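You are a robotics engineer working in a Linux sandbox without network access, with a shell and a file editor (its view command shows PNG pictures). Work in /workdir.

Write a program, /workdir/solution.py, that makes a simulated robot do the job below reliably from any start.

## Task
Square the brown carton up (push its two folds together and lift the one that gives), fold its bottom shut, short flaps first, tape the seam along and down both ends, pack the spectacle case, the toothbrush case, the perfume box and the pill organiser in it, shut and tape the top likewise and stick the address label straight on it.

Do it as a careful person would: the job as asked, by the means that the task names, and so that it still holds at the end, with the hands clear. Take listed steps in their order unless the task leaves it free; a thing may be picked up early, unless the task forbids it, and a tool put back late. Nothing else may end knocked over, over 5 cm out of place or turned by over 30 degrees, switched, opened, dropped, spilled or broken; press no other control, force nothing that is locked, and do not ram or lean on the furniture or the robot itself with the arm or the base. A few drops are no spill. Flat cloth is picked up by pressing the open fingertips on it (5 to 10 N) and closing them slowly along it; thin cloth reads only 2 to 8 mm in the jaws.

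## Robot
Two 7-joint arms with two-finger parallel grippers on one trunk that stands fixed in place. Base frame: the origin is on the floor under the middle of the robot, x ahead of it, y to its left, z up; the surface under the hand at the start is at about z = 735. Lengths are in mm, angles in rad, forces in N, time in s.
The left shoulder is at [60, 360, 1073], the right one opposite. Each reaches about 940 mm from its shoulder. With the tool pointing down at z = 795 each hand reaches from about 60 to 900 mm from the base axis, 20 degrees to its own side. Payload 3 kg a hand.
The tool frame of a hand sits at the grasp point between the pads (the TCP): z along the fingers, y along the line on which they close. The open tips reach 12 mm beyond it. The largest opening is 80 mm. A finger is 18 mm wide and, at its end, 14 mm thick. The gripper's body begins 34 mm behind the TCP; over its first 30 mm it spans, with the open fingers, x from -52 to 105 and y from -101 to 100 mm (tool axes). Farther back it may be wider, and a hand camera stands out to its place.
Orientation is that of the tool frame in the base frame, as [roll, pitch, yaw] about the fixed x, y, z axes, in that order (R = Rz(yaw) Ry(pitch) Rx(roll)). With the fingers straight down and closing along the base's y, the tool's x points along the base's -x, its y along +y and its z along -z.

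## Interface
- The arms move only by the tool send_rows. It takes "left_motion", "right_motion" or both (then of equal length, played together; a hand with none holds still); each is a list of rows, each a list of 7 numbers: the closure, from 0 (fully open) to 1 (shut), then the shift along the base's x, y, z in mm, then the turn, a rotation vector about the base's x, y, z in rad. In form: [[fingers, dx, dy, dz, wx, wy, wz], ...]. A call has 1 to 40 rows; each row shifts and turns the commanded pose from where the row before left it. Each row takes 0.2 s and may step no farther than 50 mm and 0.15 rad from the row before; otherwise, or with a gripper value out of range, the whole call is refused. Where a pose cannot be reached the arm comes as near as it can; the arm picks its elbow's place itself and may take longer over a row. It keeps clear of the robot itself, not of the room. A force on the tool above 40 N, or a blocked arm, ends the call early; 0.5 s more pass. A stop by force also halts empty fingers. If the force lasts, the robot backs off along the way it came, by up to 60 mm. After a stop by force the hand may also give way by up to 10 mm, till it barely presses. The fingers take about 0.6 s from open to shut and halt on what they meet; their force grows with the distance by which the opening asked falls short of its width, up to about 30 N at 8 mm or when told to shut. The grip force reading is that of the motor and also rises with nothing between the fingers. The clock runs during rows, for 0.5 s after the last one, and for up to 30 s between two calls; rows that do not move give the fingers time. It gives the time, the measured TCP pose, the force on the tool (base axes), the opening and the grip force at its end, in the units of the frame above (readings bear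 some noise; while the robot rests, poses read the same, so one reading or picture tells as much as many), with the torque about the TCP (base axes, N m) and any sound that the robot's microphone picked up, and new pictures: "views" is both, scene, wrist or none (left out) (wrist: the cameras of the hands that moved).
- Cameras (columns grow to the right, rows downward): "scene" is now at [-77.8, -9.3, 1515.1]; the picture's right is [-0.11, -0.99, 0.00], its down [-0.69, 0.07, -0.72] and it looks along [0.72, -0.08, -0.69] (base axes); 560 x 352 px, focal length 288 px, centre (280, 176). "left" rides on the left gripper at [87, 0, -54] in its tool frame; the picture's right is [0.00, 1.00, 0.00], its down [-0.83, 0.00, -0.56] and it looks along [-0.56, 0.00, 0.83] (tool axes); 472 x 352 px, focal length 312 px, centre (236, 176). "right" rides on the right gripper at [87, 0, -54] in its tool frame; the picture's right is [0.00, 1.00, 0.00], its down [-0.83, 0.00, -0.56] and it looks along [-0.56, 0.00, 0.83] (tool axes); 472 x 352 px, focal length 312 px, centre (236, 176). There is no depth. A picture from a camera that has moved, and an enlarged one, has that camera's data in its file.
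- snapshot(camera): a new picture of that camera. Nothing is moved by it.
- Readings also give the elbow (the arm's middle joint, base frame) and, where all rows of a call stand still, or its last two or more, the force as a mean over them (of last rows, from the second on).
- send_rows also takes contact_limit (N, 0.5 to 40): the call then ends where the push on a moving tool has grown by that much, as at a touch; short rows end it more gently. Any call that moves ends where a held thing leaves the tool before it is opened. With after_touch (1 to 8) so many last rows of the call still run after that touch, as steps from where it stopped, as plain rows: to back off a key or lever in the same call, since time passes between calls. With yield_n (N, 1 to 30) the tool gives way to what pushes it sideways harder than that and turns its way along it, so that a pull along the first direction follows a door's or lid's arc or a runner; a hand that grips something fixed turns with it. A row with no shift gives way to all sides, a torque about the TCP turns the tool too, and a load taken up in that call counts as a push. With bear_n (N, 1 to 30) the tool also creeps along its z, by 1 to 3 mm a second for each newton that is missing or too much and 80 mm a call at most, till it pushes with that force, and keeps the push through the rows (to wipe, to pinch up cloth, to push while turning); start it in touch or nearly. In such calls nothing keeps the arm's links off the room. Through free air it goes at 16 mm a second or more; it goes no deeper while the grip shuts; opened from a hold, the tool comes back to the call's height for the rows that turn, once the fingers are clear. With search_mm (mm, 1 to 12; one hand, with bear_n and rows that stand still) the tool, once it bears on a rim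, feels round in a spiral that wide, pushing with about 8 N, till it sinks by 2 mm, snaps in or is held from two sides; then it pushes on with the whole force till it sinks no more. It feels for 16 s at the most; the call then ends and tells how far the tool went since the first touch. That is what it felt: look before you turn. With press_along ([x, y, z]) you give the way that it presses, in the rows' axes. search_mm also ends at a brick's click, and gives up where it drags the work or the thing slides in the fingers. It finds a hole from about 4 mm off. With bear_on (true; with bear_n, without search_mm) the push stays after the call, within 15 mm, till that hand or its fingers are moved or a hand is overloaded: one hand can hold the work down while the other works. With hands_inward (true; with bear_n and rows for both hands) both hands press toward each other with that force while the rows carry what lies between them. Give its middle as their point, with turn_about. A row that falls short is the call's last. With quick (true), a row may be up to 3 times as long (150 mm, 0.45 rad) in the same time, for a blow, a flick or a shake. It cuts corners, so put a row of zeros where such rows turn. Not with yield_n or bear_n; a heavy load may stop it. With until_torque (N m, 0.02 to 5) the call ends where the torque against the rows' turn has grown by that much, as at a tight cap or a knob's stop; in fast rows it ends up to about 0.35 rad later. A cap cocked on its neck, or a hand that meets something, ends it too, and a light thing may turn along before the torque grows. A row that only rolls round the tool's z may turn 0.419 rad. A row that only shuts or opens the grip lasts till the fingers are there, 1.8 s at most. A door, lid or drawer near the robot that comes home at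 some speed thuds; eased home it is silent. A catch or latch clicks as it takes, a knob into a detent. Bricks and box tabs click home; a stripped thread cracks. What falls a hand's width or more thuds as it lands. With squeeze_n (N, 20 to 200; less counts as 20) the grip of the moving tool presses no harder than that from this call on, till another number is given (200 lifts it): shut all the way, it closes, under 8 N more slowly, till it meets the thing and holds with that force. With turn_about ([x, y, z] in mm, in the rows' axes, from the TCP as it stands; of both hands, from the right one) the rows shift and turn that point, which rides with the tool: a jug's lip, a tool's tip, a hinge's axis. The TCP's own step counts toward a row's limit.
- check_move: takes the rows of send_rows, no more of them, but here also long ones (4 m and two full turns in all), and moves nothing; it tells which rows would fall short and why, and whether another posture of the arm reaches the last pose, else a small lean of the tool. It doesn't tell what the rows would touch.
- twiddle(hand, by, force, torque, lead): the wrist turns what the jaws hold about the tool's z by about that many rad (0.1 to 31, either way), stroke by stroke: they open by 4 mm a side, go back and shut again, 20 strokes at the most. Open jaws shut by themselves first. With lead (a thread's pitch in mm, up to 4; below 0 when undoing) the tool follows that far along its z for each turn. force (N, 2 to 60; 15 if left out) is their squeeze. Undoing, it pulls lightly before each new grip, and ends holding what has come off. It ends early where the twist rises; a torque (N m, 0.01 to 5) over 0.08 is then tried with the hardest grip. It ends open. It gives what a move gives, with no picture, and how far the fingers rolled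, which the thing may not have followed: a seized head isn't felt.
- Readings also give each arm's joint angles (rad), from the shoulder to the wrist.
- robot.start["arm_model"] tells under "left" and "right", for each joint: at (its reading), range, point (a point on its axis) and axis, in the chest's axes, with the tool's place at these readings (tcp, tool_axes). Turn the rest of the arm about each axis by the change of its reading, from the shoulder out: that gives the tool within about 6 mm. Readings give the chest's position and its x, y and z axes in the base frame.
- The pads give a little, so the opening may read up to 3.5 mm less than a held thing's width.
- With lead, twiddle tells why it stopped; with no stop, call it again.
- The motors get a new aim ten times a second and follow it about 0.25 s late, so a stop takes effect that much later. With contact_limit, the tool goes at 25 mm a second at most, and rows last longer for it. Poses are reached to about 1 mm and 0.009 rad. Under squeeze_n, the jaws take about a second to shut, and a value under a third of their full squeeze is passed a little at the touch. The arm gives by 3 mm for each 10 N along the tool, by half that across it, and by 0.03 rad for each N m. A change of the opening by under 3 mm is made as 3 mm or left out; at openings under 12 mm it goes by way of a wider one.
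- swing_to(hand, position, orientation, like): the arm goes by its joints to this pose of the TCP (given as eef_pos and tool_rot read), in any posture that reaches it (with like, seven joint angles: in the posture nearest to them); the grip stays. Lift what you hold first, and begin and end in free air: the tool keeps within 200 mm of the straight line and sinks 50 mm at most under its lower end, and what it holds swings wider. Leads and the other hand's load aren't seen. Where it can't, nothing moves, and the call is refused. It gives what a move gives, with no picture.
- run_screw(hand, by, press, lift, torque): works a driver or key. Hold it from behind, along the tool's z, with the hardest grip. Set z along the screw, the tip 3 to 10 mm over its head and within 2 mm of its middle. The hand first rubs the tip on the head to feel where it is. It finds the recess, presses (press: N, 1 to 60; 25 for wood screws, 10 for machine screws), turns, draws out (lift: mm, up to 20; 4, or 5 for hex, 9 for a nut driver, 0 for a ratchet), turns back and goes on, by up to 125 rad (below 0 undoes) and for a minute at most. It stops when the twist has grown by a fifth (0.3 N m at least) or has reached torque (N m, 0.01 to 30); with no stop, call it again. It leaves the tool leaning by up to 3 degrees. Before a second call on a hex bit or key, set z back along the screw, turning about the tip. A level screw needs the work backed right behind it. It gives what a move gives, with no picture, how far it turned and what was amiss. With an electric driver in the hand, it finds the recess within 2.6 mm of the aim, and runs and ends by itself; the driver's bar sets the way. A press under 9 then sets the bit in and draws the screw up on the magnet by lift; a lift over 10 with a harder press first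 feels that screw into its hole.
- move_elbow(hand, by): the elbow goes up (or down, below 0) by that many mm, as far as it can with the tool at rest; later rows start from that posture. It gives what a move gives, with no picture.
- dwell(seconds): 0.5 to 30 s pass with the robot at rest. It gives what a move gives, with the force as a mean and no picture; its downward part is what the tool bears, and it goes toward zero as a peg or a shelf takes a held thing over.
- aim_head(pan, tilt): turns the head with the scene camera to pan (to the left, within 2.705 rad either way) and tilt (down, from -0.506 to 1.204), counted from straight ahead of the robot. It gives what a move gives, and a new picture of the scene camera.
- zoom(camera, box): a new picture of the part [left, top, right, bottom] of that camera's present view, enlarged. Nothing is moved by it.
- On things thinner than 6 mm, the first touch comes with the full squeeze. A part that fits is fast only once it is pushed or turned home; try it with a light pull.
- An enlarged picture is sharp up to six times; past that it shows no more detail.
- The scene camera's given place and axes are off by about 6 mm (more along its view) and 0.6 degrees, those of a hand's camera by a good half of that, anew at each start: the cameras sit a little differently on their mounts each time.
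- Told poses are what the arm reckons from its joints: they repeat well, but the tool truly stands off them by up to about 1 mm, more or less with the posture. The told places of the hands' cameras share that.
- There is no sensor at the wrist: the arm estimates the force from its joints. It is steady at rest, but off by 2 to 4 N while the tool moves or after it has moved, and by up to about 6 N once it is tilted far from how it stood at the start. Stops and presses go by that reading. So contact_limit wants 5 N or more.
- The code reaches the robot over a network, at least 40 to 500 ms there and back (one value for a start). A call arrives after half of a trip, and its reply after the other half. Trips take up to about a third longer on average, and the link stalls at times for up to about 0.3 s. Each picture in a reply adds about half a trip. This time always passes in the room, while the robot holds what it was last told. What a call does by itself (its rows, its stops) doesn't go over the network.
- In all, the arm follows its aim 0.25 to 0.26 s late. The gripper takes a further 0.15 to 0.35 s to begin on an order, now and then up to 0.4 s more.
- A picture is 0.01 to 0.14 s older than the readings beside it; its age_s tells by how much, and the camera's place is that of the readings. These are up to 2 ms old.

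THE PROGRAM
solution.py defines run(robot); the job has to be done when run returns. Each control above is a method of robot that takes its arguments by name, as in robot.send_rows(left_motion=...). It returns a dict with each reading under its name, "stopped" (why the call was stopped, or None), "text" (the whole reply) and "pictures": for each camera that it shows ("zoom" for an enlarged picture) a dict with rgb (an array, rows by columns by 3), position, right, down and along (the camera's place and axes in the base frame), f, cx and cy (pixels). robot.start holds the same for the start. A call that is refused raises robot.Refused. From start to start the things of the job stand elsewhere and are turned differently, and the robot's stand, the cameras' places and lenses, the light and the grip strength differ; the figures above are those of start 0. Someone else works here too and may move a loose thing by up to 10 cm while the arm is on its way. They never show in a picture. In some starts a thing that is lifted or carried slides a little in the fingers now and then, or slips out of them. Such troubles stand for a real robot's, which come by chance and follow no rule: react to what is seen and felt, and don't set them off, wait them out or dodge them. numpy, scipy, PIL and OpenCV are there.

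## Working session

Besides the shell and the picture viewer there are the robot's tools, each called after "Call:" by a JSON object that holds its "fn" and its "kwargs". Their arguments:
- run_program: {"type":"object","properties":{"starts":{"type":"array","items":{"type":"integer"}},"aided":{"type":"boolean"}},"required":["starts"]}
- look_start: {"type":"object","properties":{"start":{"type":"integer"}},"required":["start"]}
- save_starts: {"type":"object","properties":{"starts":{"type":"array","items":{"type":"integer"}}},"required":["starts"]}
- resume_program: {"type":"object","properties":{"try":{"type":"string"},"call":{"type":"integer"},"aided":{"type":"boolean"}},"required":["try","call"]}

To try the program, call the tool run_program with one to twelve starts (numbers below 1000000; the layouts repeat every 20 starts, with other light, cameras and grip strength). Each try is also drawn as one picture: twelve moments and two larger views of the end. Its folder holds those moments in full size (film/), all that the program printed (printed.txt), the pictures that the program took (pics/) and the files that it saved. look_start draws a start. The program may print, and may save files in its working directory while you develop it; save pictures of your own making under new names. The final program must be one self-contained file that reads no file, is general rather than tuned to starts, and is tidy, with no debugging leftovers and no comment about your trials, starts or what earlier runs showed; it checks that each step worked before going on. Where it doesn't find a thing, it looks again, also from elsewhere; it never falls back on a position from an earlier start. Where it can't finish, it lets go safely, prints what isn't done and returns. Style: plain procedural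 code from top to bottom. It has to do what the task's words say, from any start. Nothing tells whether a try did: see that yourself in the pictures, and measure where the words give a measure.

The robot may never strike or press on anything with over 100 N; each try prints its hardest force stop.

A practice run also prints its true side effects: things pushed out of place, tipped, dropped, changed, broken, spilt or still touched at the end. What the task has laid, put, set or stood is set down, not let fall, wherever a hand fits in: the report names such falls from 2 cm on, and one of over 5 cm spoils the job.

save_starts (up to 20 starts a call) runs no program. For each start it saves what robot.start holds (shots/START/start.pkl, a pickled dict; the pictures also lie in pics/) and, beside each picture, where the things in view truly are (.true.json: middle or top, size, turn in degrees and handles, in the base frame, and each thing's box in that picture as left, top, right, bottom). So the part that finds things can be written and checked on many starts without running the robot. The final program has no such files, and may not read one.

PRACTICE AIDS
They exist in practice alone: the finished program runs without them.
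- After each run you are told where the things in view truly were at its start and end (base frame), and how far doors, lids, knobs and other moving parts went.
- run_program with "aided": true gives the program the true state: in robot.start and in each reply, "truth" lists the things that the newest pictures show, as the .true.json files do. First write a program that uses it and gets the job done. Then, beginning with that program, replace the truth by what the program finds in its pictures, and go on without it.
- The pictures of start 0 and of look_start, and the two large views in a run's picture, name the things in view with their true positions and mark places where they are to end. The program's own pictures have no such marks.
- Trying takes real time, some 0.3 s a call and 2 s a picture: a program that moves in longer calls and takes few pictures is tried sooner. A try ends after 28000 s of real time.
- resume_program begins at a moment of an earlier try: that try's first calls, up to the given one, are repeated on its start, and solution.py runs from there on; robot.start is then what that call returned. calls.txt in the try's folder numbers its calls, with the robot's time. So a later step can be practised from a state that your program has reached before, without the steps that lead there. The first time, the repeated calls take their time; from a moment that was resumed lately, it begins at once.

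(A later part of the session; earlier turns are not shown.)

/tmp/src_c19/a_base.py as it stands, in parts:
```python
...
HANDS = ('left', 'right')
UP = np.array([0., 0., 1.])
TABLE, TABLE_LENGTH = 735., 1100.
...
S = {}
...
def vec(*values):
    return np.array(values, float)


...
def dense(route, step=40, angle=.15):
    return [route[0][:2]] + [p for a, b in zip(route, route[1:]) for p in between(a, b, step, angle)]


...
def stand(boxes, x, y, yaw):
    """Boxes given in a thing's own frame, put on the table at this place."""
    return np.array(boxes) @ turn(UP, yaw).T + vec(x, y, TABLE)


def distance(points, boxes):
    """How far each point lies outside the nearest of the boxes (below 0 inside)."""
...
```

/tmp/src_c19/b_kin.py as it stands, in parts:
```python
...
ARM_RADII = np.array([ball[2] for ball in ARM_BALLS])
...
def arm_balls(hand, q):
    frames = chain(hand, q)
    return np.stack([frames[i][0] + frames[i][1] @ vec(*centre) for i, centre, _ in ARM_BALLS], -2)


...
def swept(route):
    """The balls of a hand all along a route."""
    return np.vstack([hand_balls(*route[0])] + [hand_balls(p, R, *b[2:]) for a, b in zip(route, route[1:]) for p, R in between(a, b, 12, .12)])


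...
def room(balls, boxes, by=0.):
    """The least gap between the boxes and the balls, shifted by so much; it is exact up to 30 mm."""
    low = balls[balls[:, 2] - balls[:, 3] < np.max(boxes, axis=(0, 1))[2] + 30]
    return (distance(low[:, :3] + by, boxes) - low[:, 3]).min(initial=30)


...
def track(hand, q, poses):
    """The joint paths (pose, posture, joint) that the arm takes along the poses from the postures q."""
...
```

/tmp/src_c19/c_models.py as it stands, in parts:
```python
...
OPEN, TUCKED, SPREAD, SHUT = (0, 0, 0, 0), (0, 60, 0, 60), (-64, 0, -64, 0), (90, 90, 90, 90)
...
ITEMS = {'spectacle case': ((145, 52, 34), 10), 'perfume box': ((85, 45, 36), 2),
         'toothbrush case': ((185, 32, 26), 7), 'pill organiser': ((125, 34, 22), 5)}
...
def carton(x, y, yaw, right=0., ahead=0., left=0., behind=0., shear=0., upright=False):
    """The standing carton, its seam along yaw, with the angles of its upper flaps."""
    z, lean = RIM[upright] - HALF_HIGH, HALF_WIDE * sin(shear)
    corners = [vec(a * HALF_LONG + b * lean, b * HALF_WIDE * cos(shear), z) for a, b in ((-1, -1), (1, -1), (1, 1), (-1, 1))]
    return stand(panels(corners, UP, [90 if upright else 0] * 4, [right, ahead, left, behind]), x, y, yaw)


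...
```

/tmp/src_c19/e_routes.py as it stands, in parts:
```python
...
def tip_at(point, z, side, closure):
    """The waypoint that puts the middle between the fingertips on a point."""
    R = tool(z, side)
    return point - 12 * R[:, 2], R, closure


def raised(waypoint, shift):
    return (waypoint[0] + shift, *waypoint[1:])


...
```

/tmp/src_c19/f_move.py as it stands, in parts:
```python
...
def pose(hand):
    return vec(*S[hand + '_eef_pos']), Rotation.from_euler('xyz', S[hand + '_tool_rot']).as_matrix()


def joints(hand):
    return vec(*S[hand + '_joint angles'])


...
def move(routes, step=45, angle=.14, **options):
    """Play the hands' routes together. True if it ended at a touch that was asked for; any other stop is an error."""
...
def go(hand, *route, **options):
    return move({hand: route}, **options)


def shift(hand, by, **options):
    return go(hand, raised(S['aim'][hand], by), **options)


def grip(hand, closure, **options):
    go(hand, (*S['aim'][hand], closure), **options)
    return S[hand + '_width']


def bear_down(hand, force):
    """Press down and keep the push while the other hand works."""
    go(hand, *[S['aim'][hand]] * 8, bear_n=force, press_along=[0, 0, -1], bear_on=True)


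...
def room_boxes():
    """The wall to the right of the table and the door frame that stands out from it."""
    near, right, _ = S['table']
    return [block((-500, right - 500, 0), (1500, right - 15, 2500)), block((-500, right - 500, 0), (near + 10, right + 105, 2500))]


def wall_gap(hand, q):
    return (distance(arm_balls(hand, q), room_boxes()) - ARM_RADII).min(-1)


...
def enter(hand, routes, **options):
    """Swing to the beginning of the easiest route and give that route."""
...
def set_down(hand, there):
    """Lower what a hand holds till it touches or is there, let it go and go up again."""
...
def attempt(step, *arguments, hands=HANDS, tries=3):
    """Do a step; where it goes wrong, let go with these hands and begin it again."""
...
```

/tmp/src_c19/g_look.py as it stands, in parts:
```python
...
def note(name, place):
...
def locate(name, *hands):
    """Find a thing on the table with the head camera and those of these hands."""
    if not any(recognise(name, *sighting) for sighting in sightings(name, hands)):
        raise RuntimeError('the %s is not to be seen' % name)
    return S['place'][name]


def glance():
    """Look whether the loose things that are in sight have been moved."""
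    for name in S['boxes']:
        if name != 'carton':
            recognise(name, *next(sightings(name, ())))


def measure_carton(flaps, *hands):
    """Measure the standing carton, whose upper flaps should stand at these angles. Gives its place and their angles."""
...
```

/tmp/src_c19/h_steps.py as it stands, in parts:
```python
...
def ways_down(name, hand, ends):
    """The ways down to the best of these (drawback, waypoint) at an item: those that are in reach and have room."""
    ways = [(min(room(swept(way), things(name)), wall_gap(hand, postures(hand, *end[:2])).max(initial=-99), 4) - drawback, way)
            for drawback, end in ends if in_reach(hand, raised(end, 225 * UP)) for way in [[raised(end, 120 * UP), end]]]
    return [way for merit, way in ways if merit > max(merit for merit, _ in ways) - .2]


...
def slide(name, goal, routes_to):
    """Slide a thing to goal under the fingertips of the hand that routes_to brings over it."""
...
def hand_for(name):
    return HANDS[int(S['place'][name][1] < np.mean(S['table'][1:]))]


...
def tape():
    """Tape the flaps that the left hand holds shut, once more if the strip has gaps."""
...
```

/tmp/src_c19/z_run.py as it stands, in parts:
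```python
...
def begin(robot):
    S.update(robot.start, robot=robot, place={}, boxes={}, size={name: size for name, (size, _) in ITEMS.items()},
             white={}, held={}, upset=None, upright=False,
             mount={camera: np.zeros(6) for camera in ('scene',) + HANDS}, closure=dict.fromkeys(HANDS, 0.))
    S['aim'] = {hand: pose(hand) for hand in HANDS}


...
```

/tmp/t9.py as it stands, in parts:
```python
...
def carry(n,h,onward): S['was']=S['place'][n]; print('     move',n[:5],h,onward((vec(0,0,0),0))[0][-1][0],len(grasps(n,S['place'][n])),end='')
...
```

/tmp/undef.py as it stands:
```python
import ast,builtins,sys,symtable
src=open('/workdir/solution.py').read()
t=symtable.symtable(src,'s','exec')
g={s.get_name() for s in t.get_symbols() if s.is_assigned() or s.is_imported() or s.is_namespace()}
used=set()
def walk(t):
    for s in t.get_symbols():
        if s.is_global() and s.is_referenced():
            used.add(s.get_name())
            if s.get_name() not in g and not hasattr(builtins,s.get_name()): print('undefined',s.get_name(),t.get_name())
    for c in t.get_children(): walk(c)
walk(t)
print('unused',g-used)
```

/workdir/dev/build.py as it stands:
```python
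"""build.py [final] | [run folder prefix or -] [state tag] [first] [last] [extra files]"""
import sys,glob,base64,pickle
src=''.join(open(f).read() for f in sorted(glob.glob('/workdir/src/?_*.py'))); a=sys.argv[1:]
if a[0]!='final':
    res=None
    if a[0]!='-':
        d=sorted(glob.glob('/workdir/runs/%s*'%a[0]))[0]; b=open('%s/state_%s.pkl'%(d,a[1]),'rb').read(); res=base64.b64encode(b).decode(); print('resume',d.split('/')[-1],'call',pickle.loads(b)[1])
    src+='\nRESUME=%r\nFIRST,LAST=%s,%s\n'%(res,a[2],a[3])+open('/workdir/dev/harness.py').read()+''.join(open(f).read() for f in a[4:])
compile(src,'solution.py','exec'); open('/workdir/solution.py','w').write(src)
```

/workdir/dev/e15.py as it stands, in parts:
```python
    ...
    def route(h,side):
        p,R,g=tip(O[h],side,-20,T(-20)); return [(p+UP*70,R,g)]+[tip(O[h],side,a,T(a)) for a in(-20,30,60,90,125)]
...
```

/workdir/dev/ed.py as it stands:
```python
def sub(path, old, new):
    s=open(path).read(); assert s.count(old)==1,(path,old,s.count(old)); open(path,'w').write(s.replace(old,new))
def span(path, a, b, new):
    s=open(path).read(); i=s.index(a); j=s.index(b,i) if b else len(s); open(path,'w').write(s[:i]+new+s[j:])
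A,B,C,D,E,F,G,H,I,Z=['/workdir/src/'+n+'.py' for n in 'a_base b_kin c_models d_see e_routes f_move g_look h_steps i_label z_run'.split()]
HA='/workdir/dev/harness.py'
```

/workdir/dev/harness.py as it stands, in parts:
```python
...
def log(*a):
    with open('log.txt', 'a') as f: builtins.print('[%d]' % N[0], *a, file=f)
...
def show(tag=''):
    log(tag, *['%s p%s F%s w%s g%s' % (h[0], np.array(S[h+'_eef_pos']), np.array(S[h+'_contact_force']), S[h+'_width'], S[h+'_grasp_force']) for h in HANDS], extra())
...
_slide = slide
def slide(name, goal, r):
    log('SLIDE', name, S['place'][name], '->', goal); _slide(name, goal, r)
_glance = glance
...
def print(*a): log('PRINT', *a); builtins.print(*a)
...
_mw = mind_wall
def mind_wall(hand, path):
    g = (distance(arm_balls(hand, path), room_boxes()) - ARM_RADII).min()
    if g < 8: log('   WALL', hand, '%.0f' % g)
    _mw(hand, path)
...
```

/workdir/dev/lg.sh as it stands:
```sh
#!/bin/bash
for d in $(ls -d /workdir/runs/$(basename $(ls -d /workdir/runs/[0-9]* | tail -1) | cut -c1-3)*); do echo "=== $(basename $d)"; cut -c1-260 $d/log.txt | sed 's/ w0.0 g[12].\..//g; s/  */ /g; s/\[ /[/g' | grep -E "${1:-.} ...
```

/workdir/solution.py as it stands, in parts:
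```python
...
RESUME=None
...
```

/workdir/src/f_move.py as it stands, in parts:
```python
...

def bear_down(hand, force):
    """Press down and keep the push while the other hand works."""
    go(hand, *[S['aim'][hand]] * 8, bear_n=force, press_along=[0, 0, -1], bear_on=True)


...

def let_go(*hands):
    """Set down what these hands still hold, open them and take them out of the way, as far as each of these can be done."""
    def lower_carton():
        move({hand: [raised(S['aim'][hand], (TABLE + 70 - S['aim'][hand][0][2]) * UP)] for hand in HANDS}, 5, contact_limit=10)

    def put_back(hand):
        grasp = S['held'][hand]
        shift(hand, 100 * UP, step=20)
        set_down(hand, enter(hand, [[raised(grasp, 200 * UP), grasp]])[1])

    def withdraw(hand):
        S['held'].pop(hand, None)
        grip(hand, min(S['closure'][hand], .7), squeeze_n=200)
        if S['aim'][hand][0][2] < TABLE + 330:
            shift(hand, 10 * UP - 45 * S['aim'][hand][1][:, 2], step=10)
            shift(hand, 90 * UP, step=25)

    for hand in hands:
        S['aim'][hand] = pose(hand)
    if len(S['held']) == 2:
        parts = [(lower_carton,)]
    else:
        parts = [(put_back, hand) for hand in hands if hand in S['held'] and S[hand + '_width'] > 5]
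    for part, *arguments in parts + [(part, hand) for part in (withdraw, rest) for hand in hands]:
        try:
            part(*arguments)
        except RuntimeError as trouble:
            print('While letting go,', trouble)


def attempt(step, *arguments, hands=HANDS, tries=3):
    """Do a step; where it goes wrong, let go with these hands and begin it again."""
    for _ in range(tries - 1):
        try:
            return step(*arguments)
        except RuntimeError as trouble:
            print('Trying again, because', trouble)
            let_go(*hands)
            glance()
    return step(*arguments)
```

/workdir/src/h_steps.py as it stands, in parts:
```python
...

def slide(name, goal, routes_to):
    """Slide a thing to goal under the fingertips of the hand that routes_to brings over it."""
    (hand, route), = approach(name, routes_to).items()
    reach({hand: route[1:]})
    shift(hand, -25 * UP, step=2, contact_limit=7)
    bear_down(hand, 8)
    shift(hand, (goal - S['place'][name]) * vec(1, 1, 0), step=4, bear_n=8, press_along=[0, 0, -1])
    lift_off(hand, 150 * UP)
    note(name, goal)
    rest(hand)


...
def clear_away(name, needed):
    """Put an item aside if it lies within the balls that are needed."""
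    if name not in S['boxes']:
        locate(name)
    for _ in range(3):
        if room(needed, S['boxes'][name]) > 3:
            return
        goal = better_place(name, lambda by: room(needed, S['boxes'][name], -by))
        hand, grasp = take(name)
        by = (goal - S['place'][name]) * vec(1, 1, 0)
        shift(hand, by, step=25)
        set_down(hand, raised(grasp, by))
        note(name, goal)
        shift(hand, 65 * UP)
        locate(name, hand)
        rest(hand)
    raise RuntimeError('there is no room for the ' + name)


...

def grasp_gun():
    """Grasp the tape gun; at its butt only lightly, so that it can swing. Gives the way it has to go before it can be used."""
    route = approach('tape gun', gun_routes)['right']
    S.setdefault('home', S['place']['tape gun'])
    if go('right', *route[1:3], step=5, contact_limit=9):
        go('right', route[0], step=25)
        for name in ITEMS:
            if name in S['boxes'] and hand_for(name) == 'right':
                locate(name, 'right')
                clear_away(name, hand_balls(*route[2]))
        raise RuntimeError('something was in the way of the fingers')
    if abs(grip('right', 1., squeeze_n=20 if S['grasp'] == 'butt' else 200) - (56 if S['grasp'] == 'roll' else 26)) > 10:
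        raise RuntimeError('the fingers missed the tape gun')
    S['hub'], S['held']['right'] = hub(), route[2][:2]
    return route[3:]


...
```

Call:
{"fn": "run_program", "kwargs": {"starts": [151,152], "aided": true}}

```text
start 151: the program ran to its end; ended at 38 s after 36 calls; force stops 0; side effects: none; picture: runs/159_start151/film.png
truly, at the start (base frame, mm): spectacle case middle [734.0, 364.0, 752.0], turned 178.0 degrees; brown carton inside top [637.0, 49.0, 823.0], turned -87.0 degrees; toothbrush case middle [699.0, -358.0, 748.0], turned -94.0 degrees; perfume box middle [700.0, 249.0, 753.0], turned -137.0 degrees; pill organiser middle [641.0, -369.0, 746.0], turned -93.0 degrees; address label middle [870.0, 265.0, 810.0], turned -78.0 degrees; brown carton back bottom flap middle [597.0, -124.0, 747.0], turned to 0.0 degrees (shut 90.0, open 0.0); brown carton back wall middle [691.0, -118.0, 747.0], turned to 178.0 degrees (shut 90.0, open 0.0); brown carton back top flap middle [785.0, -113.0, 747.0], turned to 0.0 degrees (shut 90.0, open 0.0); brown carton front bottom flap middle [588.0, 46.0, 737.0], turned to 0.0 degrees (shut 90.0, open 0.0); red tape gun middle [817.0, -394.0, 764.0], turned -89.0 degrees; brown carton left bottom flap middle [589.0, 81.0, 744.0], turned to 0.0 degrees (shut 90.0, open 0.0)
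truly, at the end (base frame, mm): spectacle case middle [734.0, 364.0, 752.0], turned 178.0 degrees; brown carton inside top [637.0, 49.0, 823.0], turned -87.0 degrees; toothbrush case middle [699.0, -358.0, 748.0], turned -94.0 degrees; perfume box middle [700.0, 249.0, 753.0], turned -137.0 degrees; pill organiser middle [641.0, -369.0, 746.0], turned -93.0 degrees; address label middle [870.0, 265.0, 810.0], turned -78.0 degrees
truly, parts that move: brown carton back bottom flap turns from 90 (shut) to 0 (open) degrees: 0 at the start, 0 to 0 on the way, 0 at the end; brown carton back wall turns from 90 (shut) to 0 (open) degrees: 178 at the start, 178 to 178 on the way, 178 at the end; brown carton back top flap turns from 90 (shut) to 0 (open) degrees: 0 at the start, 0 to 0 on the way, 0 at the end; brown carton front bottom flap turns from 90 (shut) to 0 (open) degrees: 0 at the start, 0 to 0 on the way, 0 at the end; brown carton left bottom flap turns from 90 (shut) to 0 (open) degrees: 0 at the start, 0 to 0 on the way, 0 at the end; brown carton left top flap turns from 90 (shut) to 0 (open) degrees: 0 at the start, 0 to 0 on the way, 0 at the end; brown carton left wall turns from 90 (shut) to 0 (open) degrees: 2 at the start, 2 to 2 on the way, 2 at the end; brown carton front top flap turns from 90 (shut) to 0 (open) degrees: 0 at the start, 0 to 0 on the way, 0 at the end

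start 152: the program ran to its end; ended at 39 s after 37 calls; force stops 0; side effects: none; picture: runs/159_start152/film.png
truly, at the start (base frame, mm): brown carton middle [739.0, 56.0, 737.0], turned -95.0 degrees; spectacle case middle [617.0, 334.0, 752.0], turned 74.0 degrees; brown carton inside top [695.0, 61.0, 823.0], turned -95.0 degrees; toothbrush case middle [646.0, -363.0, 748.0], turned -89.0 degrees; perfume box middle [715.0, 367.0, 753.0], turned 70.0 degrees; pill organiser middle [583.0, -393.0, 746.0], turned -78.0 degrees; address label middle [808.0, 271.0, 810.0], turned -99.0 degrees; brown carton back bottom flap middle [629.0, -104.0, 747.0], turned to 0.0 degrees (shut 90.0, open 0.0); brown carton back wall middle [723.0, -113.0, 747.0], turned to 178.0 degrees (shut 90.0, open 0.0); brown carton left bottom flap middle [653.0, 100.0, 744.0], turned to 0.0 degrees (shut 90.0, open 0.0); brown carton front bottom flap middle [646.0, 65.0, 737.0], turned to 0.0 degrees (shut 90.0, open 0.0); brown carton back top flap middle [816.0, -122.0, 747.0], turned to 0.0 degrees (shut 90.0, open 0.0); brown carton left wall middle [742.0, 91.0, 744.0], turned to 2.0 degrees (shut 90.0, open 0.0); label feeder middle [834.0, 267.0, 772.0], turned -99.0 degrees
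truly, at the end (base frame, mm): spectacle case middle [617.0, 334.0, 752.0], turned 74.0 degrees; brown carton inside top [695.0, 61.0, 823.0], turned -95.0 degrees; toothbrush case middle [646.0, -363.0, 748.0], turned -89.0 degrees; perfume box middle [715.0, 367.0, 753.0], turned 70.0 degrees; pill organiser middle [583.0, -393.0, 746.0], turned -78.0 degrees; address label middle [808.0, 271.0, 810.0], turned -99.0 degrees
truly, parts that move: brown carton back bottom flap turns from 90 (shut) to 0 (open) degrees: 0 at the start, 0 to 0 on the way, 0 at the end; brown carton back wall turns from 90 (shut) to 0 (open) degrees: 178 at the start, 178 to 178 on the way, 178 at the end; brown carton left bottom flap turns from 90 (shut) to 0 (open) degrees: 0 at the start, 0 to 0 on the way, 0 at the end; brown carton front bottom flap turns from 90 (shut) to 0 (open) degrees: 0 at the start, 0 to 0 on the way, 0 at the end; brown carton back top flap turns from 90 (shut) to 0 (open) degrees: 0 at the start, 0 to 0 on the way, 0 at the end; brown carton left wall turns from 90 (shut) to 0 (open) degrees: 2 at the start, 2 to 2 on the way, 2 at the end; brown carton left top flap turns from 90 (shut) to 0 (open) degrees: 0 at the start, 0 to 0 on the way, 0 at the end; brown carton front top flap turns from 90 (shut) to 0 (open) degrees: 0 at the start, 0 to 0 on the way, 0 at the end
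```

```bash
cd /workdir && python3 - <<'X'
exec(open('/workdir/dev/ed.py').read())
sub(F,'''def mind_wall(hand, path):
    if wall_gap(hand, path).min() < -10:
''','''def nears_wall(hand, path, least):
    """Whether a path brings the arm nearer to the wall than least, and nearer than it is now."""
    return wall_gap(hand, path).min() < min(least, wall_gap(hand, joints(hand)) - 3)


def mind_wall(hand, path):
    if nears_wall(hand, path, -10):
''')
span(F,'def let_go(*hands):','def attempt(','''def carry(hand, there):
    """Take what a hand holds up to where the arm can change its posture, and set it down there."""
    shift(hand, 100 * UP, step=20)
    set_down(hand, enter(hand, [[raised(there, 200 * UP), there]])[1])


def let_go(*hands):
    """Set down what these hands still hold, open them and take them out of the way, as far as each of these can be done."""
    def lower():
        heights = {hand: grasp[0][2] if grasp else TABLE + 70 for hand, grasp in S['held'].items()}
        if heights:
            move({hand: [raised(S['aim'][hand], (z - S['aim'][hand][0][2]) * UP)] for hand, z in heights.items()}, 5, contact_limit=10)

    def withdraw(hand):
        S['held'].pop(hand, None)
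        closure = S['closure'][hand] if S['closure'][hand] < 1 else 1 - (S[hand + '_width'] + 10) / 80
        grip(hand, np.clip(closure, 0, .7), squeeze_n=200)
        if S['aim'][hand][0][2] < TABLE + 330:
            shift(hand, 10 * UP - 45 * S['aim'][hand][1][:, 2], step=10)
            shift(hand, 90 * UP, step=25)

    for hand in hands:
        S['aim'][hand] = pose(hand)
    # The carton between both hands has no grasp to go back to; like what cannot be put back, it is lowered on the spot.
    S['held'] = {hand: grasp for hand, grasp in S['held'].items() if not grasp or S[hand + '_width'] > 5}
    parts = [(carry, hand, grasp) for hand, grasp in S['held'].items() if grasp] + [(lower,)]
    for part, *arguments in parts + [(part, hand) for part in (withdraw, rest) for hand in hands]:
        try:
            part(*arguments)
        except RuntimeError as trouble:
            print('While letting go,', trouble)


''')
sub(H,'''        shift(hand, by, step=25)
        set_down(hand, raised(grasp, by))
        note(name, goal)
        shift(hand, 65 * UP)
''','''        if nears_wall(hand, track(hand, joints(hand), dense([S['aim'][hand], raised(grasp, by)])), 10):
            carry(hand, raised(grasp, by))
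        else:
            shift(hand, by, step=25)
            set_down(hand, raised(grasp, by))
            shift(hand, 65 * UP)
        note(name, goal)
''')
sub(H,'''def slide(name, goal, routes_to):''','''def slide(name, goal, routes_to, force=8):''')
sub(H,'''    bear_down(hand, 8)
    shift(hand, (goal - S['place'][name]) * vec(1, 1, 0), step=4, bear_n=8, press_along=[0, 0, -1])''','''    bear_down(hand, force)
    shift(hand, (goal - S['place'][name]) * vec(1, 1, 0), step=4, bear_n=force, press_along=[0, 0, -1])''')
sub(H,'''def grasp_gun():''','''def slide_gun_free(needed):
    """Slide the tape gun by its roll toward its own place, till these balls at its handle are clear of the carton."""
    def roll_top(place):
        return stand([(130, -26 if S['upset'] == 'overturned' else 26, 58 + max(S['lift'], 0))], *place)[0]

    def routes_to(place):
        return {'right': ways_down('tape gun', 'right', [(6 * lean, tip_at(roll_top(place) + 17 * UP, -side * lean - UP, side, .3))
                                                         for lean in (0, .3, .6) for side, _ in map(heading, range(0, 360, 30))])}

    place = locate('tape gun', 'right')
    way = roll_top(S['home']) - roll_top(place)
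    share = next((share for share in np.linspace(.2, 1, 9) if room(needed, S['boxes']['carton'], share * way) > 29), 1)
    slide('tape gun', place + share * way, routes_to, 15)


def grasp_gun():''')
sub(H,'''        go('right', route[0], step=25)
        for name in ITEMS:
            if name in S['boxes'] and hand_for(name) == 'right':
''','''        go('right', route[0], step=25)
        if S['upset'] != 'standing' and room(swept(route[:3]), S['boxes']['carton']) < 5:
            slide_gun_free(swept(route[:3]))
            raise RuntimeError('the tape gun lay too near the carton')
        for name in ITEMS:
            if name in S['boxes'] and hand_for(name) == 'right':
''')
X
cat > dev/x151.py <<'X'

def restore(robot):
    begin(robot)
    s, _ = pickle.loads(base64.b64decode(RESUME)); S.update(s); S['head']['rgb'] = np.zeros(S['head']['rgb'], np.uint8)
    S.update(robot.start); S['aim'] = {hand: pose(hand) for hand in HANDS}
def extra_step():
    show('start'); log('table', S['table'], 'joints', S['right_joint angles'], 'gap', wall_gap('right', joints('right')))
    log(distance(arm_balls('right', joints('right')), room_boxes()) - ARM_RADII)
X
python3 dev/build.py 159_start151 1 0 0 dev/x151.py
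```

```text
resume 159_start151 call 36
```

Call:
{"fn": "resume_program", "kwargs": {"try": "158_start151", "call": 195, "aided": true}}

```text
start 151: the program ran to its end; ended at 339 s after 0 calls; force stops 0; side effects: door leaf is still touched; lp carton back bottom is still touched; lp carton front bottom is still touched; lp brush is still touched; picture: runs/160_start151/film.png
truly, at the start (base frame, mm): spectacle case middle [734.0, 364.0, 752.0], turned 178.0 degrees; brown carton inside top [637.0, 49.0, 823.0], turned -87.0 degrees; toothbrush case middle [699.0, -358.0, 748.0], turned -94.0 degrees; perfume box middle [700.0, 249.0, 753.0], turned -137.0 degrees; pill organiser middle [641.0, -369.0, 746.0], turned -93.0 degrees; address label middle [870.0, 265.0, 810.0], turned -78.0 degrees; brown carton back bottom flap middle [597.0, -124.0, 747.0], turned to 0.0 degrees (shut 90.0, open 0.0); brown carton back wall middle [691.0, -118.0, 747.0], turned to 178.0 degrees (shut 90.0, open 0.0); brown carton back top flap middle [785.0, -113.0, 747.0], turned to 0.0 degrees (shut 90.0, open 0.0); brown carton front bottom flap middle [588.0, 46.0, 737.0], turned to 0.0 degrees (shut 90.0, open 0.0); red tape gun middle [817.0, -394.0, 764.0], turned -89.0 degrees; brown carton left bottom flap middle [589.0, 81.0, 744.0], turned to 0.0 degrees (shut 90.0, open 0.0)
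truly, at the end (base frame, mm): brown carton middle [622.0, -66.0, 871.0], turned -47.0 degrees; spectacle case middle [734.0, 364.0, 752.0], turned 178.0 degrees; brown carton inside top [685.0, -7.0, 916.0], turned -47.0 degrees; toothbrush case middle [673.0, -486.0, 805.0], turned -114.0 degrees; perfume box middle [740.0, 259.0, 753.0], turned -137.0 degrees; pill organiser middle [641.0, -369.0, 746.0], turned -93.0 degrees; address label middle [870.0, 265.0, 810.0], turned -78.0 degrees; brown carton left bottom flap middle [631.0, 50.0, 919.0], turned to 89.6 degrees (shut 90.0, open 0.0); brown carton back bottom flap middle [717.0, 23.0, 925.0], turned to 86.7 degrees (shut 90.0, open 0.0); brown carton front bottom flap middle [653.0, -37.0, 924.0], turned to 87.4 degrees (shut 90.0, open 0.0); brown carton left wall middle [602.0, 82.0, 871.0], turned to 89.9 degrees (shut 90.0, open 0.0); red tape gun middle [792.0, -368.0, 764.0], turned -87.0 degrees; brown carton left top flap middle [602.0, 82.0, 782.0], turned to 0.0 degrees (shut 90.0, open 0.0); brown carton front top flap middle [622.0, -66.0, 778.0], turned to 0.6 degrees (shut 90.0, open 0.0); label feeder middle [895.0, 270.0, 772.0], turned -78.0 degrees; pack of tie-on tags middle [1052.0, -382.0, 752.0], turned -87.0 degrees
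truly, parts that move: brown carton back bottom flap turns from 90 (shut) to 0 (open) degrees: 0 at the start, -0.7 to 90.3 on the way, 86.7 at the end; brown carton back wall turns from 90 (shut) to 0 (open) degrees: 178 at the start, 50.8 to 178 on the way, 90.1 at the end; brown carton back top flap turns from 90 (shut) to 0 (open) degrees: 0 at the start, 0 to 2.5 on the way, 2.2 at the end; brown carton front bottom flap turns from 90 (shut) to 0 (open) degrees: 0 at the start, -1.2 to 90.3 on the way, 87.4 at the end; brown carton left bottom flap turns from 90 (shut) to 0 (open) degrees: 0 at the start, 0 to 98.6 on the way, 89.6 at the end; brown carton left top flap turns from 90 (shut) to 0 (open) degrees: 0 at the start, 0 to 0 on the way, 0 at the end; brown carton left wall turns from 90 (shut) to 0 (open) degrees: 2 at the start, 2 to 129.2 on the way, 89.9 at the end; brown carton front top flap turns from 90 (shut) to 0 (open) degrees: 0 at the start, -0.1 to 2.7 on the way, 0.6 at the end
```

```bash
cd /workdir && dev/lg.sh
```

```text
=== 160_start151
[0] start l p[646.1 38.3 942. ] F[-1.6 2.6 6.9] w79.8 g0.4 r p[672. -488.7 820.3] F[0.5 -0.2 0.4] w25.5 g19.6 the right forearm leant on something, up to 42 N | stopped in row 5 (right hand): the arm was blocked (forearm on something outside); the comm
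[0] table (np.float64(544.0), np.float64(-636.0), np.float64(472.0)) joints [-0.272, 0.595, 0.065, 1.92, -0.051, 0.63, -1.333] gap -31.83618725432018
[0] [65.4 76.5 126.6 -6.1 26.2 14. 6.4 99.4 -31.8 74.6 74.7]
```

```bash
cd /workdir && python3 - <<'X'
s=open('dev/x151.py').read()
open('dev/xres.py','w').write(s[:s.index('def extra_step')])
open('dev/x151.py','w').write('''
def extra_step():
    S['home'] = S['place']['tape gun']; S['place']['carton'] = vec(685, -7, 133); S['beside'] = False
    measure_carton(SHUT); glance()
    tape()
''')
X
python3 dev/build.py 159_start151 1 0 0 dev/xres.py dev/x151.py
```

```text
resume 159_start151 call 36
```

Call:
{"fn": "resume_program", "kwargs": {"try": "158_start151", "call": 176, "aided": true}}

```text
start 151: the program ran to its end; ended at 547 s after 118 calls; force stops 0; side effects: none; picture: runs/161_start151/film.png
truly, at the start (base frame, mm): spectacle case middle [734.0, 364.0, 752.0], turned 178.0 degrees; brown carton inside top [637.0, 49.0, 823.0], turned -87.0 degrees; toothbrush case middle [699.0, -358.0, 748.0], turned -94.0 degrees; perfume box middle [700.0, 249.0, 753.0], turned -137.0 degrees; pill organiser middle [641.0, -369.0, 746.0], turned -93.0 degrees; address label middle [870.0, 265.0, 810.0], turned -78.0 degrees; brown carton back bottom flap middle [597.0, -124.0, 747.0], turned to 0.0 degrees (shut 90.0, open 0.0); brown carton back wall middle [691.0, -118.0, 747.0], turned to 178.0 degrees (shut 90.0, open 0.0); brown carton back top flap middle [785.0, -113.0, 747.0], turned to 0.0 degrees (shut 90.0, open 0.0); brown carton front bottom flap middle [588.0, 46.0, 737.0], turned to 0.0 degrees (shut 90.0, open 0.0); red tape gun middle [817.0, -394.0, 764.0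], turned -89.0 degrees; brown carton left bottom flap middle [589.0, 81.0, 744.0], turned to 0.0 degrees (shut 90.0, open 0.0)
truly, at the end (base frame, mm): brown carton middle [622.0, -66.0, 871.0], turned -47.0 degrees; spectacle case middle [734.0, 364.0, 752.0], turned 178.0 degrees; brown carton inside top [685.0, -6.0, 916.0], turned -47.0 degrees; toothbrush case middle [667.0, -501.0, 751.0], turned -114.0 degrees; perfume box middle [740.0, 259.0, 753.0], turned -137.0 degrees; pill organiser middle [647.0, -371.0, 746.0], turned -96.0 degrees; address label middle [870.0, 265.0, 810.0], turned -78.0 degrees
truly, parts that move: brown carton back bottom flap turns from 90 (shut) to 0 (open) degrees: 0 at the start, -0.7 to 90.3 on the way, 90.3 at the end; brown carton back wall turns from 90 (shut) to 0 (open) degrees: 178 at the start, 50.8 to 178 on the way, 90.1 at the end; brown carton back top flap turns from 90 (shut) to 0 (open) degrees: 0 at the start, 0 to 2.7 on the way, 2.1 at the end; brown carton front bottom flap turns from 90 (shut) to 0 (open) degrees: 0 at the start, -1.2 to 90.3 on the way, 90.2 at the end; brown carton left bottom flap turns from 90 (shut) to 0 (open) degrees: 0 at the start, 0 to 98.6 on the way, 90 at the end; brown carton left top flap turns from 90 (shut) to 0 (open) degrees: 0 at the start, 0 to 0 on the way, 0 at the end; brown carton left wall turns from 90 (shut) to 0 (open) degrees: 2 at the start, 2 to 129.2 on the way, 89.9 at the end; brown carton front top flap turns from 90 (shut) to 0 (open) degrees: 0 at the start, -0.1 to 2.7 on the way, 0 at the end
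Trying again, because something was in the way of the fingers
```

```bash
cd /workdir && dev/lg.sh; cat > dev/x152.py <<'X'

def extra_step():
    S['home'] = S['place']['tape gun']; S['place']['carton'] = vec(665, -55, 126); S['upright'] = True
    for name in ITEMS: del S['boxes'][name]
    measure_carton(SHUT)
    attempt(put_gun_back, hands=['right'])
X
python3 dev/build.py 159_start152 1 0 0 dev/xres.py dev/x152.py
```

```text
=== 161_start151
[1] carton [684.5 -7. 133.4 93.5 90. 89.8 90.5 0.5] err [-0.9 -0.2 0.4] [0.91] ba=90.3 fr=90.3 le=90 ri=90
[8] GLANCE perfume box [699.7 248.6 43.8] -> [740.4 258.4 44. ] err [0.4 -0.6 1. ]
[8] GLANCE toothbrush case [697.7 -360. -94. ] -> [701.6 -385.7 -114.1] err [1.6 -5.7 -0.1]
[8] GLANCE tape gun [797.8 -303. -89.7] -> [768.9 -276.9 -87.2] 
[10] carton [684.5 -7. 133.2 93.7 90. 90. 89.4 0.5] err [-0.9 -0.2 0.2] [0.91] ba=90.3 fr=90.3 le=90 ri=90
[11] tape gun [768.6 -277.5 -87.1] [0.78, 0.77, 0.25] None [] 0.0 None
[15] tape gun ('right',) [768.8 -276.8 -87.2] err [-1.2 -0.8 -0.2] [0.87, 0.84, 0.34] None [-2.1 -0.1 -1.2] -0.2 0
[16] send_rows stopped in row 33 (right hand): touch
[19] toothbrush case ('right',) [697.8 -381.8 -114. ] err [-3.2 -1.8 -0. ] [0.9, 0.53] ON SIDE
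[23] toothbrush case ('right',) [699.1 -382.3 65.1] err [-1.9 -2.3 -0.9] [0.73, 0.72] ON SIDE
[27] WALL right -3
[29] WALL right -3
[33] send_rows stopped in row 12 (right hand): touch
[37] toothbrush case ('right',) [667.4 -498.3 -114.2] err [0.4 2.7 -0.2] [1.0, 0.54]
[42] pill organiser ('right',) [646.2 -373.8 84.5] err [-0.8 -2.8 0.5] [0.94, 0.78]
[42] PRINT Trying again, because something was in the way of the fingers
[52] carton [684.5 -7.1 133.4 94.6 90. 90.3 90.6 0.6] err [-0.9 -0.2 0.4] [0.91] ba=90.3 fr=90.3 le=90 ri=90
[53] tape gun [768.8 -276.8 -87.1] err [-1.2 -0.8 -0.1] [0.78, 0.26, 0.25] None [] 0.0 0
[57] tape gun ('right',) [769. -277. -87.1] err [-1. -1. -0.1] [0.86, 0.34, 0.33] None [-1.4 -1.2 0.7] -0.6 0
[60] hub 50881 0.000 true tcp [57.6 -0.1 2.3] dir [94. 17.3 -0.2] grip 25.5 F [1.7, -0.2, 0.8]
[69] hub 50664 0.021 true tcp [55. 0.3 2.5] dir [93.8 16.9 -0.7] grip 24.9 F [0.3, -1.5, -3.9]
[71] hub 50496 0.020 true tcp [54. 0.5 2.2] dir [93.2 18.1 -0.7] grip 25.2 F [0.7, -3.5, -4.4]
[75] press 12.2 in 4 width 21.9 22.2 F [4.8, -5.5, -4.4]
[80] press 8.0 in 3 width 21.9 21.9 F [2.9, -2.0, 2.1]
[82] MISS left [-1.7 -0.3 -9.2] F [0.4, 0.2, -1.0] [-0.26, 0.525, 0.773, 1.854, 0.056, 0.75, -1.278]
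[90] press 12.2 in 4 width 21.9 22.2 F [-3.0, 2.6, -5.1]
[94] hub 49341 0.035 true tcp [53.1 1. 3. ] dir [93.5 17.4 1.4] grip 24.7 F [1.8, -2.0, -5.7]
[106] tape gun ('right',) [797.4 -305. -89.7] err [-0.6 -1. 0.3] [0.87, 0.86, 0.32] None [1.4 0.6 -6.1] -0.1 0
[109] carton [684.9 -6.5 133.2 92. 90. 89.5 90. 0.5] err [-0.6 0.3 0.2] [0.86] 
[118] taped True [82, 79, 78, 78, 76, 79, 80, 77, 78, 77, 78, 77, 78, 78, 77, 76, 75, 74, 74, 75, 74, 76, 78, 58, 58, 57, 57, 20, 18, 23, 24]
resume 159_start152 call 37
```

Call:
{"fn": "resume_program", "kwargs": {"try": "158_start152", "call": 555, "aided": true}}

```text
start 152: the program ran to its end; ended at 1124 s after 11 calls; force stops 0; side effects: none; picture: runs/162_start152/film.png
truly, at the start (base frame, mm): brown carton middle [739.0, 56.0, 737.0], turned -95.0 degrees; spectacle case middle [617.0, 334.0, 752.0], turned 74.0 degrees; brown carton inside top [695.0, 61.0, 823.0], turned -95.0 degrees; toothbrush case middle [646.0, -363.0, 748.0], turned -89.0 degrees; perfume box middle [715.0, 367.0, 753.0], turned 70.0 degrees; pill organiser middle [583.0, -393.0, 746.0], turned -78.0 degrees; address label middle [808.0, 271.0, 810.0], turned -99.0 degrees; brown carton back bottom flap middle [629.0, -104.0, 747.0], turned to 0.0 degrees (shut 90.0, open 0.0); brown carton back wall middle [723.0, -113.0, 747.0], turned to 178.0 degrees (shut 90.0, open 0.0); brown carton left bottom flap middle [653.0, 100.0, 744.0], turned to 0.0 degrees (shut 90.0, open 0.0); brown carton front bottom flap middle [646.0, 65.0, 737.0], turned to 0.0 degrees (shut 90.0, open 0.0); brown carton back top flap middle [816.0, -122.0, 747.0], turned to 0.0 degrees (shut 90.0, open 0.0); brown carton left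 wall middle [742.0, 91.0, 744.0], turned to 2.0 degrees (shut 90.0, open 0.0); label feeder middle [834.0, 267.0, 772.0], turned -99.0 degrees
truly, at the end (base frame, mm): brown carton middle [736.0, -5.0, 787.0], turned -53.0 degrees; spectacle case middle [699.0, -24.0, 759.0], turned 127.0 degrees; perfume box middle [622.0, -86.0, 759.0], turned 127.0 degrees; address label middle [808.0, 271.0, 810.0], turned -99.0 degrees; brown carton right top flap middle [715.0, -121.0, 834.0], turned to 90.0 degrees (shut 90.0, open 0.0); brown carton right wall middle [742.0, -155.0, 787.0], turned to 89.8 degrees (shut 90.0, open 0.0); red tape gun middle [808.0, -213.0, 764.0], turned -151.0 degrees; brown carton front top flap middle [702.0, -31.0, 838.0], turned to 90.2 degrees (shut 90.0, open 0.0); label feeder middle [834.0, 267.0, 772.0], turned -99.0 degrees; brown carton back top flap middle [633.0, -85.0, 838.0], turned to 90.2 degrees (shut 90.0, open 0.0); leaflet middle [1079.0, -92.0, 868.0], turned -89.0 degrees; brown carton front bottom flap middle [702.0, -31.0, 737.0], turned to 90.0 degrees (shut 90.0, open 0.0); brown carton back wall middle [599.0, -111.0, 787.0], turned to 90.2 degrees (shut 90.0, open 0.0); brown carton back bottom flap middle [633.0, -85.0, 737.0], turned to 90.0 degrees (shut 90.0, open 0.0); brown carton left top flap middle [620.0, 4.0, 834.0], turned to 90.0 degrees (shut 90.0, open 0.0); brown carton left wall middle [593.0, 39.0, 787.0], turned to 89.8 degrees (shut 90.0, open 0.0)
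truly, parts that move: brown carton back bottom flap turns from 90 (shut) to 0 (open) degrees: 0 at the start, -0.8 to 90.3 on the way, 90 at the end; brown carton back wall turns from 90 (shut) to 0 (open) degrees: 178 at the start, 60.8 to 178 on the way, 90.2 at the end; brown carton left bottom flap turns from 90 (shut) to 0 (open) degrees: 0 at the start, 0 to 96.9 on the way, 89.7 at the end; brown carton front bottom flap turns from 90 (shut) to 0 (open) degrees: 0 at the start, -1.1 to 90.3 on the way, 90 at the end; brown carton back top flap turns from 90 (shut) to 0 (open) degrees: 0 at the start, -70.6 to 90.3 on the way, 90.2 at the end; brown carton left wall turns from 90 (shut) to 0 (open) degrees: 2 at the start, 2 to 119.2 on the way, 89.8 at the end; brown carton left top flap turns from 90 (shut) to 0 (open) degrees: 0 at the start, -0.2 to 95.5 on the way, 90 at the end; brown carton front top flap turns from 90 (shut) to 0 (open) degrees: 0 at the start, -69.3 to 90.3 on the way, 90.2 at the end
```

```bash
cd /workdir && dev/lg.sh
```

```text
=== 162_start152
[1] carton [666.4 -59.4 127.5 88.8 90. 84.1 90. -0.1] err [-0.3 -2.2 0.5] [0.87] ba=90.2 fr=90.2 le=90 ri=90
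[2] carton [666.2 -59.2 127.6 88.6 90. 83.5 90. 0. ] err [-0.5 -2. 0.6] [0.87] ba=90.2 fr=90.2 le=90 ri=90
[3] tape gun [881.6 -152.6 -150.6] [0.65, 0.56, 0.46] None [] 0.0 None
[7] tape gun ('right',) [882.4 -152.1 -150.6] err [0.4 -0.1 0.4] [0.85, 0.75, 0.74] None [-5.8 -2.9 1.2] -0.1 0
[8] send_rows stopped in row 28 (right hand): touch
[11] tape gun ('right',) [882.2 -151.9 -150.6] err [0.2 0.1 0.4] [0.84, 0.75, 0.74] None [-6. -3.1 1.1] 0.2 0
[11] FAILED TypeError('slide() takes 3 positional arguments but 4 were given') [('extra_step', 2091), ('attempt', 979), ('put_gun_back', 1652), ('lay_gun_down', 1641), ('take_gun', 1624), ('grasp_gun', 1593), ('slide_gun_free', 1583)]
[11] l p[700.7 290.8 965.7] F[-2.7 -0.3 1.9] w31.5 g0.1 r p[844.9 -173.1 936.1] F[2.1 1.7 -0.5] w50.0 g0.1 taken
```

```bash
cd /workdir && python3 - <<'X'
exec(open('/workdir/dev/ed.py').read())
s=open(HA).read()
if 'def slide(name, goal, r):' in s:
    sub(HA,'def slide(name, goal, r):','def slide(name, goal, *r):')
    sub(HA,'_slide(name, goal, r)','_slide(name, goal, *r)')
X
grep -n "def slide" -A2 dev/harness.py; python3 dev/build.py 159_start152 1 0 0 dev/xres.py dev/x152.py
```

```text
53:def slide(name, goal, *r):
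54-    log('SLIDE', name, S['place'][name], '->', goal); _slide(name, goal, *r)
55-_glance = glance
resume 159_start152 call 37
```

Call:
{"fn": "resume_program", "kwargs": {"try": "158_start152", "call": 555, "aided": true}}

```text
start 152: the program ran to its end; ended at 1275 s after 62 calls; force stops 0; side effects: none; picture: runs/163_start152/film.png
truly, at the start (base frame, mm): brown carton middle [739.0, 56.0, 737.0], turned -95.0 degrees; spectacle case middle [617.0, 334.0, 752.0], turned 74.0 degrees; brown carton inside top [695.0, 61.0, 823.0], turned -95.0 degrees; toothbrush case middle [646.0, -363.0, 748.0], turned -89.0 degrees; perfume box middle [715.0, 367.0, 753.0], turned 70.0 degrees; pill organiser middle [583.0, -393.0, 746.0], turned -78.0 degrees; address label middle [808.0, 271.0, 810.0], turned -99.0 degrees; brown carton back bottom flap middle [629.0, -104.0, 747.0], turned to 0.0 degrees (shut 90.0, open 0.0); brown carton back wall middle [723.0, -113.0, 747.0], turned to 178.0 degrees (shut 90.0, open 0.0); brown carton left bottom flap middle [653.0, 100.0, 744.0], turned to 0.0 degrees (shut 90.0, open 0.0); brown carton front bottom flap middle [646.0, 65.0, 737.0], turned to 0.0 degrees (shut 90.0, open 0.0); brown carton back top flap middle [816.0, -122.0, 747.0], turned to 0.0 degrees (shut 90.0, open 0.0); brown carton left wall middle [742.0, 91.0, 744.0], turned to 2.0 degrees (shut 90.0, open 0.0); label feeder middle [834.0, 267.0, 772.0], turned -99.0 degrees
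truly, at the end (base frame, mm): brown carton middle [736.0, -5.0, 787.0], turned -53.0 degrees; spectacle case middle [699.0, -24.0, 759.0], turned 127.0 degrees; perfume box middle [622.0, -86.0, 759.0], turned 127.0 degrees; address label middle [808.0, 271.0, 810.0], turned -99.0 degrees; label feeder middle [834.0, 267.0, 772.0], turned -99.0 degrees; brown carton left top flap middle [620.0, 4.0, 834.0], turned to 90.0 degrees (shut 90.0, open 0.0); brown carton left wall middle [593.0, 39.0, 787.0], turned to 89.8 degrees (shut 90.0, open 0.0); brown carton front top flap middle [702.0, -31.0, 838.0], turned to 90.2 degrees (shut 90.0, open 0.0); brown carton left bottom flap middle [620.0, 4.0, 740.0], turned to 89.7 degrees (shut 90.0, open 0.0); brown carton front bottom flap middle [702.0, -31.0, 737.0], turned to 90.0 degrees (shut 90.0, open 0.0); brown carton back top flap middle [633.0, -85.0, 838.0], turned to 90.2 degrees (shut 90.0, open 0.0); brown carton right top flap middle [715.0, -121.0, 834.0], turned to 90.0 degrees (shut 90.0, open 0.0); lost property register middle [1072.0, 338.0, 746.0], turned -94.0 degrees; brown carton back bottom flap middle [633.0, -85.0, 737.0], turned to 90.0 degrees (shut 90.0, open 0.0)
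truly, parts that move: brown carton back bottom flap turns from 90 (shut) to 0 (open) degrees: 0 at the start, -0.8 to 90.3 on the way, 90 at the end; brown carton back wall turns from 90 (shut) to 0 (open) degrees: 178 at the start, 60.8 to 178 on the way, 90.2 at the end; brown carton left bottom flap turns from 90 (shut) to 0 (open) degrees: 0 at the start, 0 to 96.9 on the way, 89.7 at the end; brown carton front bottom flap turns from 90 (shut) to 0 (open) degrees: 0 at the start, -1.1 to 90.3 on the way, 90 at the end; brown carton back top flap turns from 90 (shut) to 0 (open) degrees: 0 at the start, -70.6 to 90.3 on the way, 90.2 at the end; brown carton left wall turns from 90 (shut) to 0 (open) degrees: 2 at the start, 2 to 119.2 on the way, 89.8 at the end; brown carton left top flap turns from 90 (shut) to 0 (open) degrees: 0 at the start, -0.2 to 95.5 on the way, 90 at the end; brown carton front top flap turns from 90 (shut) to 0 (open) degrees: 0 at the start, -69.3 to 90.3 on the way, 90.2 at the end
Trying again, because the tape gun lay too near the carton
```

```bash
cd /workdir && dev/lg.sh
```

```text
=== 163_start152
[1] carton [666.4 -59.4 127.5 88.8 90. 84.1 90. -0.1] err [-0.3 -2.2 0.5] [0.86] ba=90.2 fr=90.2 le=90 ri=90
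[2] carton [666.2 -59.2 127.6 88.6 90. 83.5 90. 0. ] err [-0.5 -2. 0.6] [0.86] ba=90.2 fr=90.2 le=90 ri=90
[3] tape gun [881.6 -152.6 -150.6] [0.65, 0.56, 0.46] None [] 0.0 None
[7] tape gun ('right',) [882.5 -152. -150.6] err [0.5 -0. 0.4] [0.85, 0.75, 0.74] None [-5.5 -3.3 2.6] -0.1 0
[8] send_rows stopped in row 28 (right hand): touch
[11] tape gun ('right',) [882. -151.9 -150.5] err [-0. 0.1 0.5] [0.85, 0.84, 0.76] None [-6.8 -3.9 0.7] 0.3 0
[11] SLIDE tape gun [882. -151.9 -150.5] -> [893.8 -237.2 -150.5]
[15] tape gun ('right',) [879.5 -152.2 -150.8] err [-2.5 -0.2 0.2] [0.83, 0.69, 0.24] None [-0.4 -1.2 14. ] 2.2 0
[17] send_rows stopped in row 13 (right hand): touch
[20] MISS right [-2.5 -2.7 -9.8] F [0.4, 2.2, -0.6] [0.066, 0.716, -0.024, 1.349, 0.017, 1.075, 0.044]
[21] PRINT Trying again, because the tape gun lay too near the carton
[26] carton [665.5 -58.2 127.5 90.4 90. 90. 90. 0.8] err [-1.3 -1. 0.5] [0.92] ba=90.2 fr=90.2 le=90 ri=90
[27] tape gun [896.9 -236.7 -150.7] err [-0.1 -0.7 0.3] [0.76, 0.64, 0.4] None [] 0.0 0
[31] tape gun ('right',) [896.6 -236.4 -150.4] err [-0.4 -0.4 0.6] [0.78, 0.75, 0.51] None [-4.5 -0.9 -6.9] 0.4 0
[34] hub 91116 0.000 true tcp [32.9 0.1 26.8] dir [74.4 17.4 56.7] grip 42.9 F [3.2, 1.1, 1.2]
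[40] tape gun ('right',) [779.7 -323.3 -88. ] err [-0.3 -0.3 0. ] [0.8, 0.76, 0.44] None [1.1 -1.7 1.2] -0.1 0
[41] carton [665.3 -58.1 127.4 90.8 90. 84.2 90. 1. ] err [-1.4 -0.9 0.4] [0.92] ba=90.2 le=90 ri=90
[42] tape gun [779.4 -323.7 -87.9] err [-0.6 -0.7 0.1] [0.77, 0.74, 0.4] None [] 0.0 0
[46] tape gun ('right',) [779.5 -323.1 -87.8] err [-0.5 -0.1 0.2] [0.87, 0.84, 0.32] None [-0.8 -1.2 -7.4] -0.3 0
[49] hub 53807 0.564 true tcp [56.7 -0.2 2.2] dir [93.6 17.1 -0.1] grip 43.1 F [-1.4, 0.1, 1.0]
[52] hub 53999 0.005 true tcp [56.7 -0.1 1.8] dir [93.6 16.9 -0.3] grip 43.2 F [-0.2, 2.1, -4.6]
[61] tape gun ('right',) [780.8 -322.2 -88. ] err [-0.2 -0.2 0. ] [0.86, 0.81, 0.8] None [0. -1.6 -6.3] -0.5 0
```

```bash
cd /workdir && python3 dev/build.py final && python3 /tmp/undef.py; cp solution.py /tmp/solution_164.py; rm -rf /tmp/src_c19b; cp -r src /tmp/src_c19b; wc solution.py; diff /tmp/solution_158.py solution.py | grep -c '^[<>]'
```

```text
unused {'pack', 'run'}
 1953 12640 92458 solution.py
67
```

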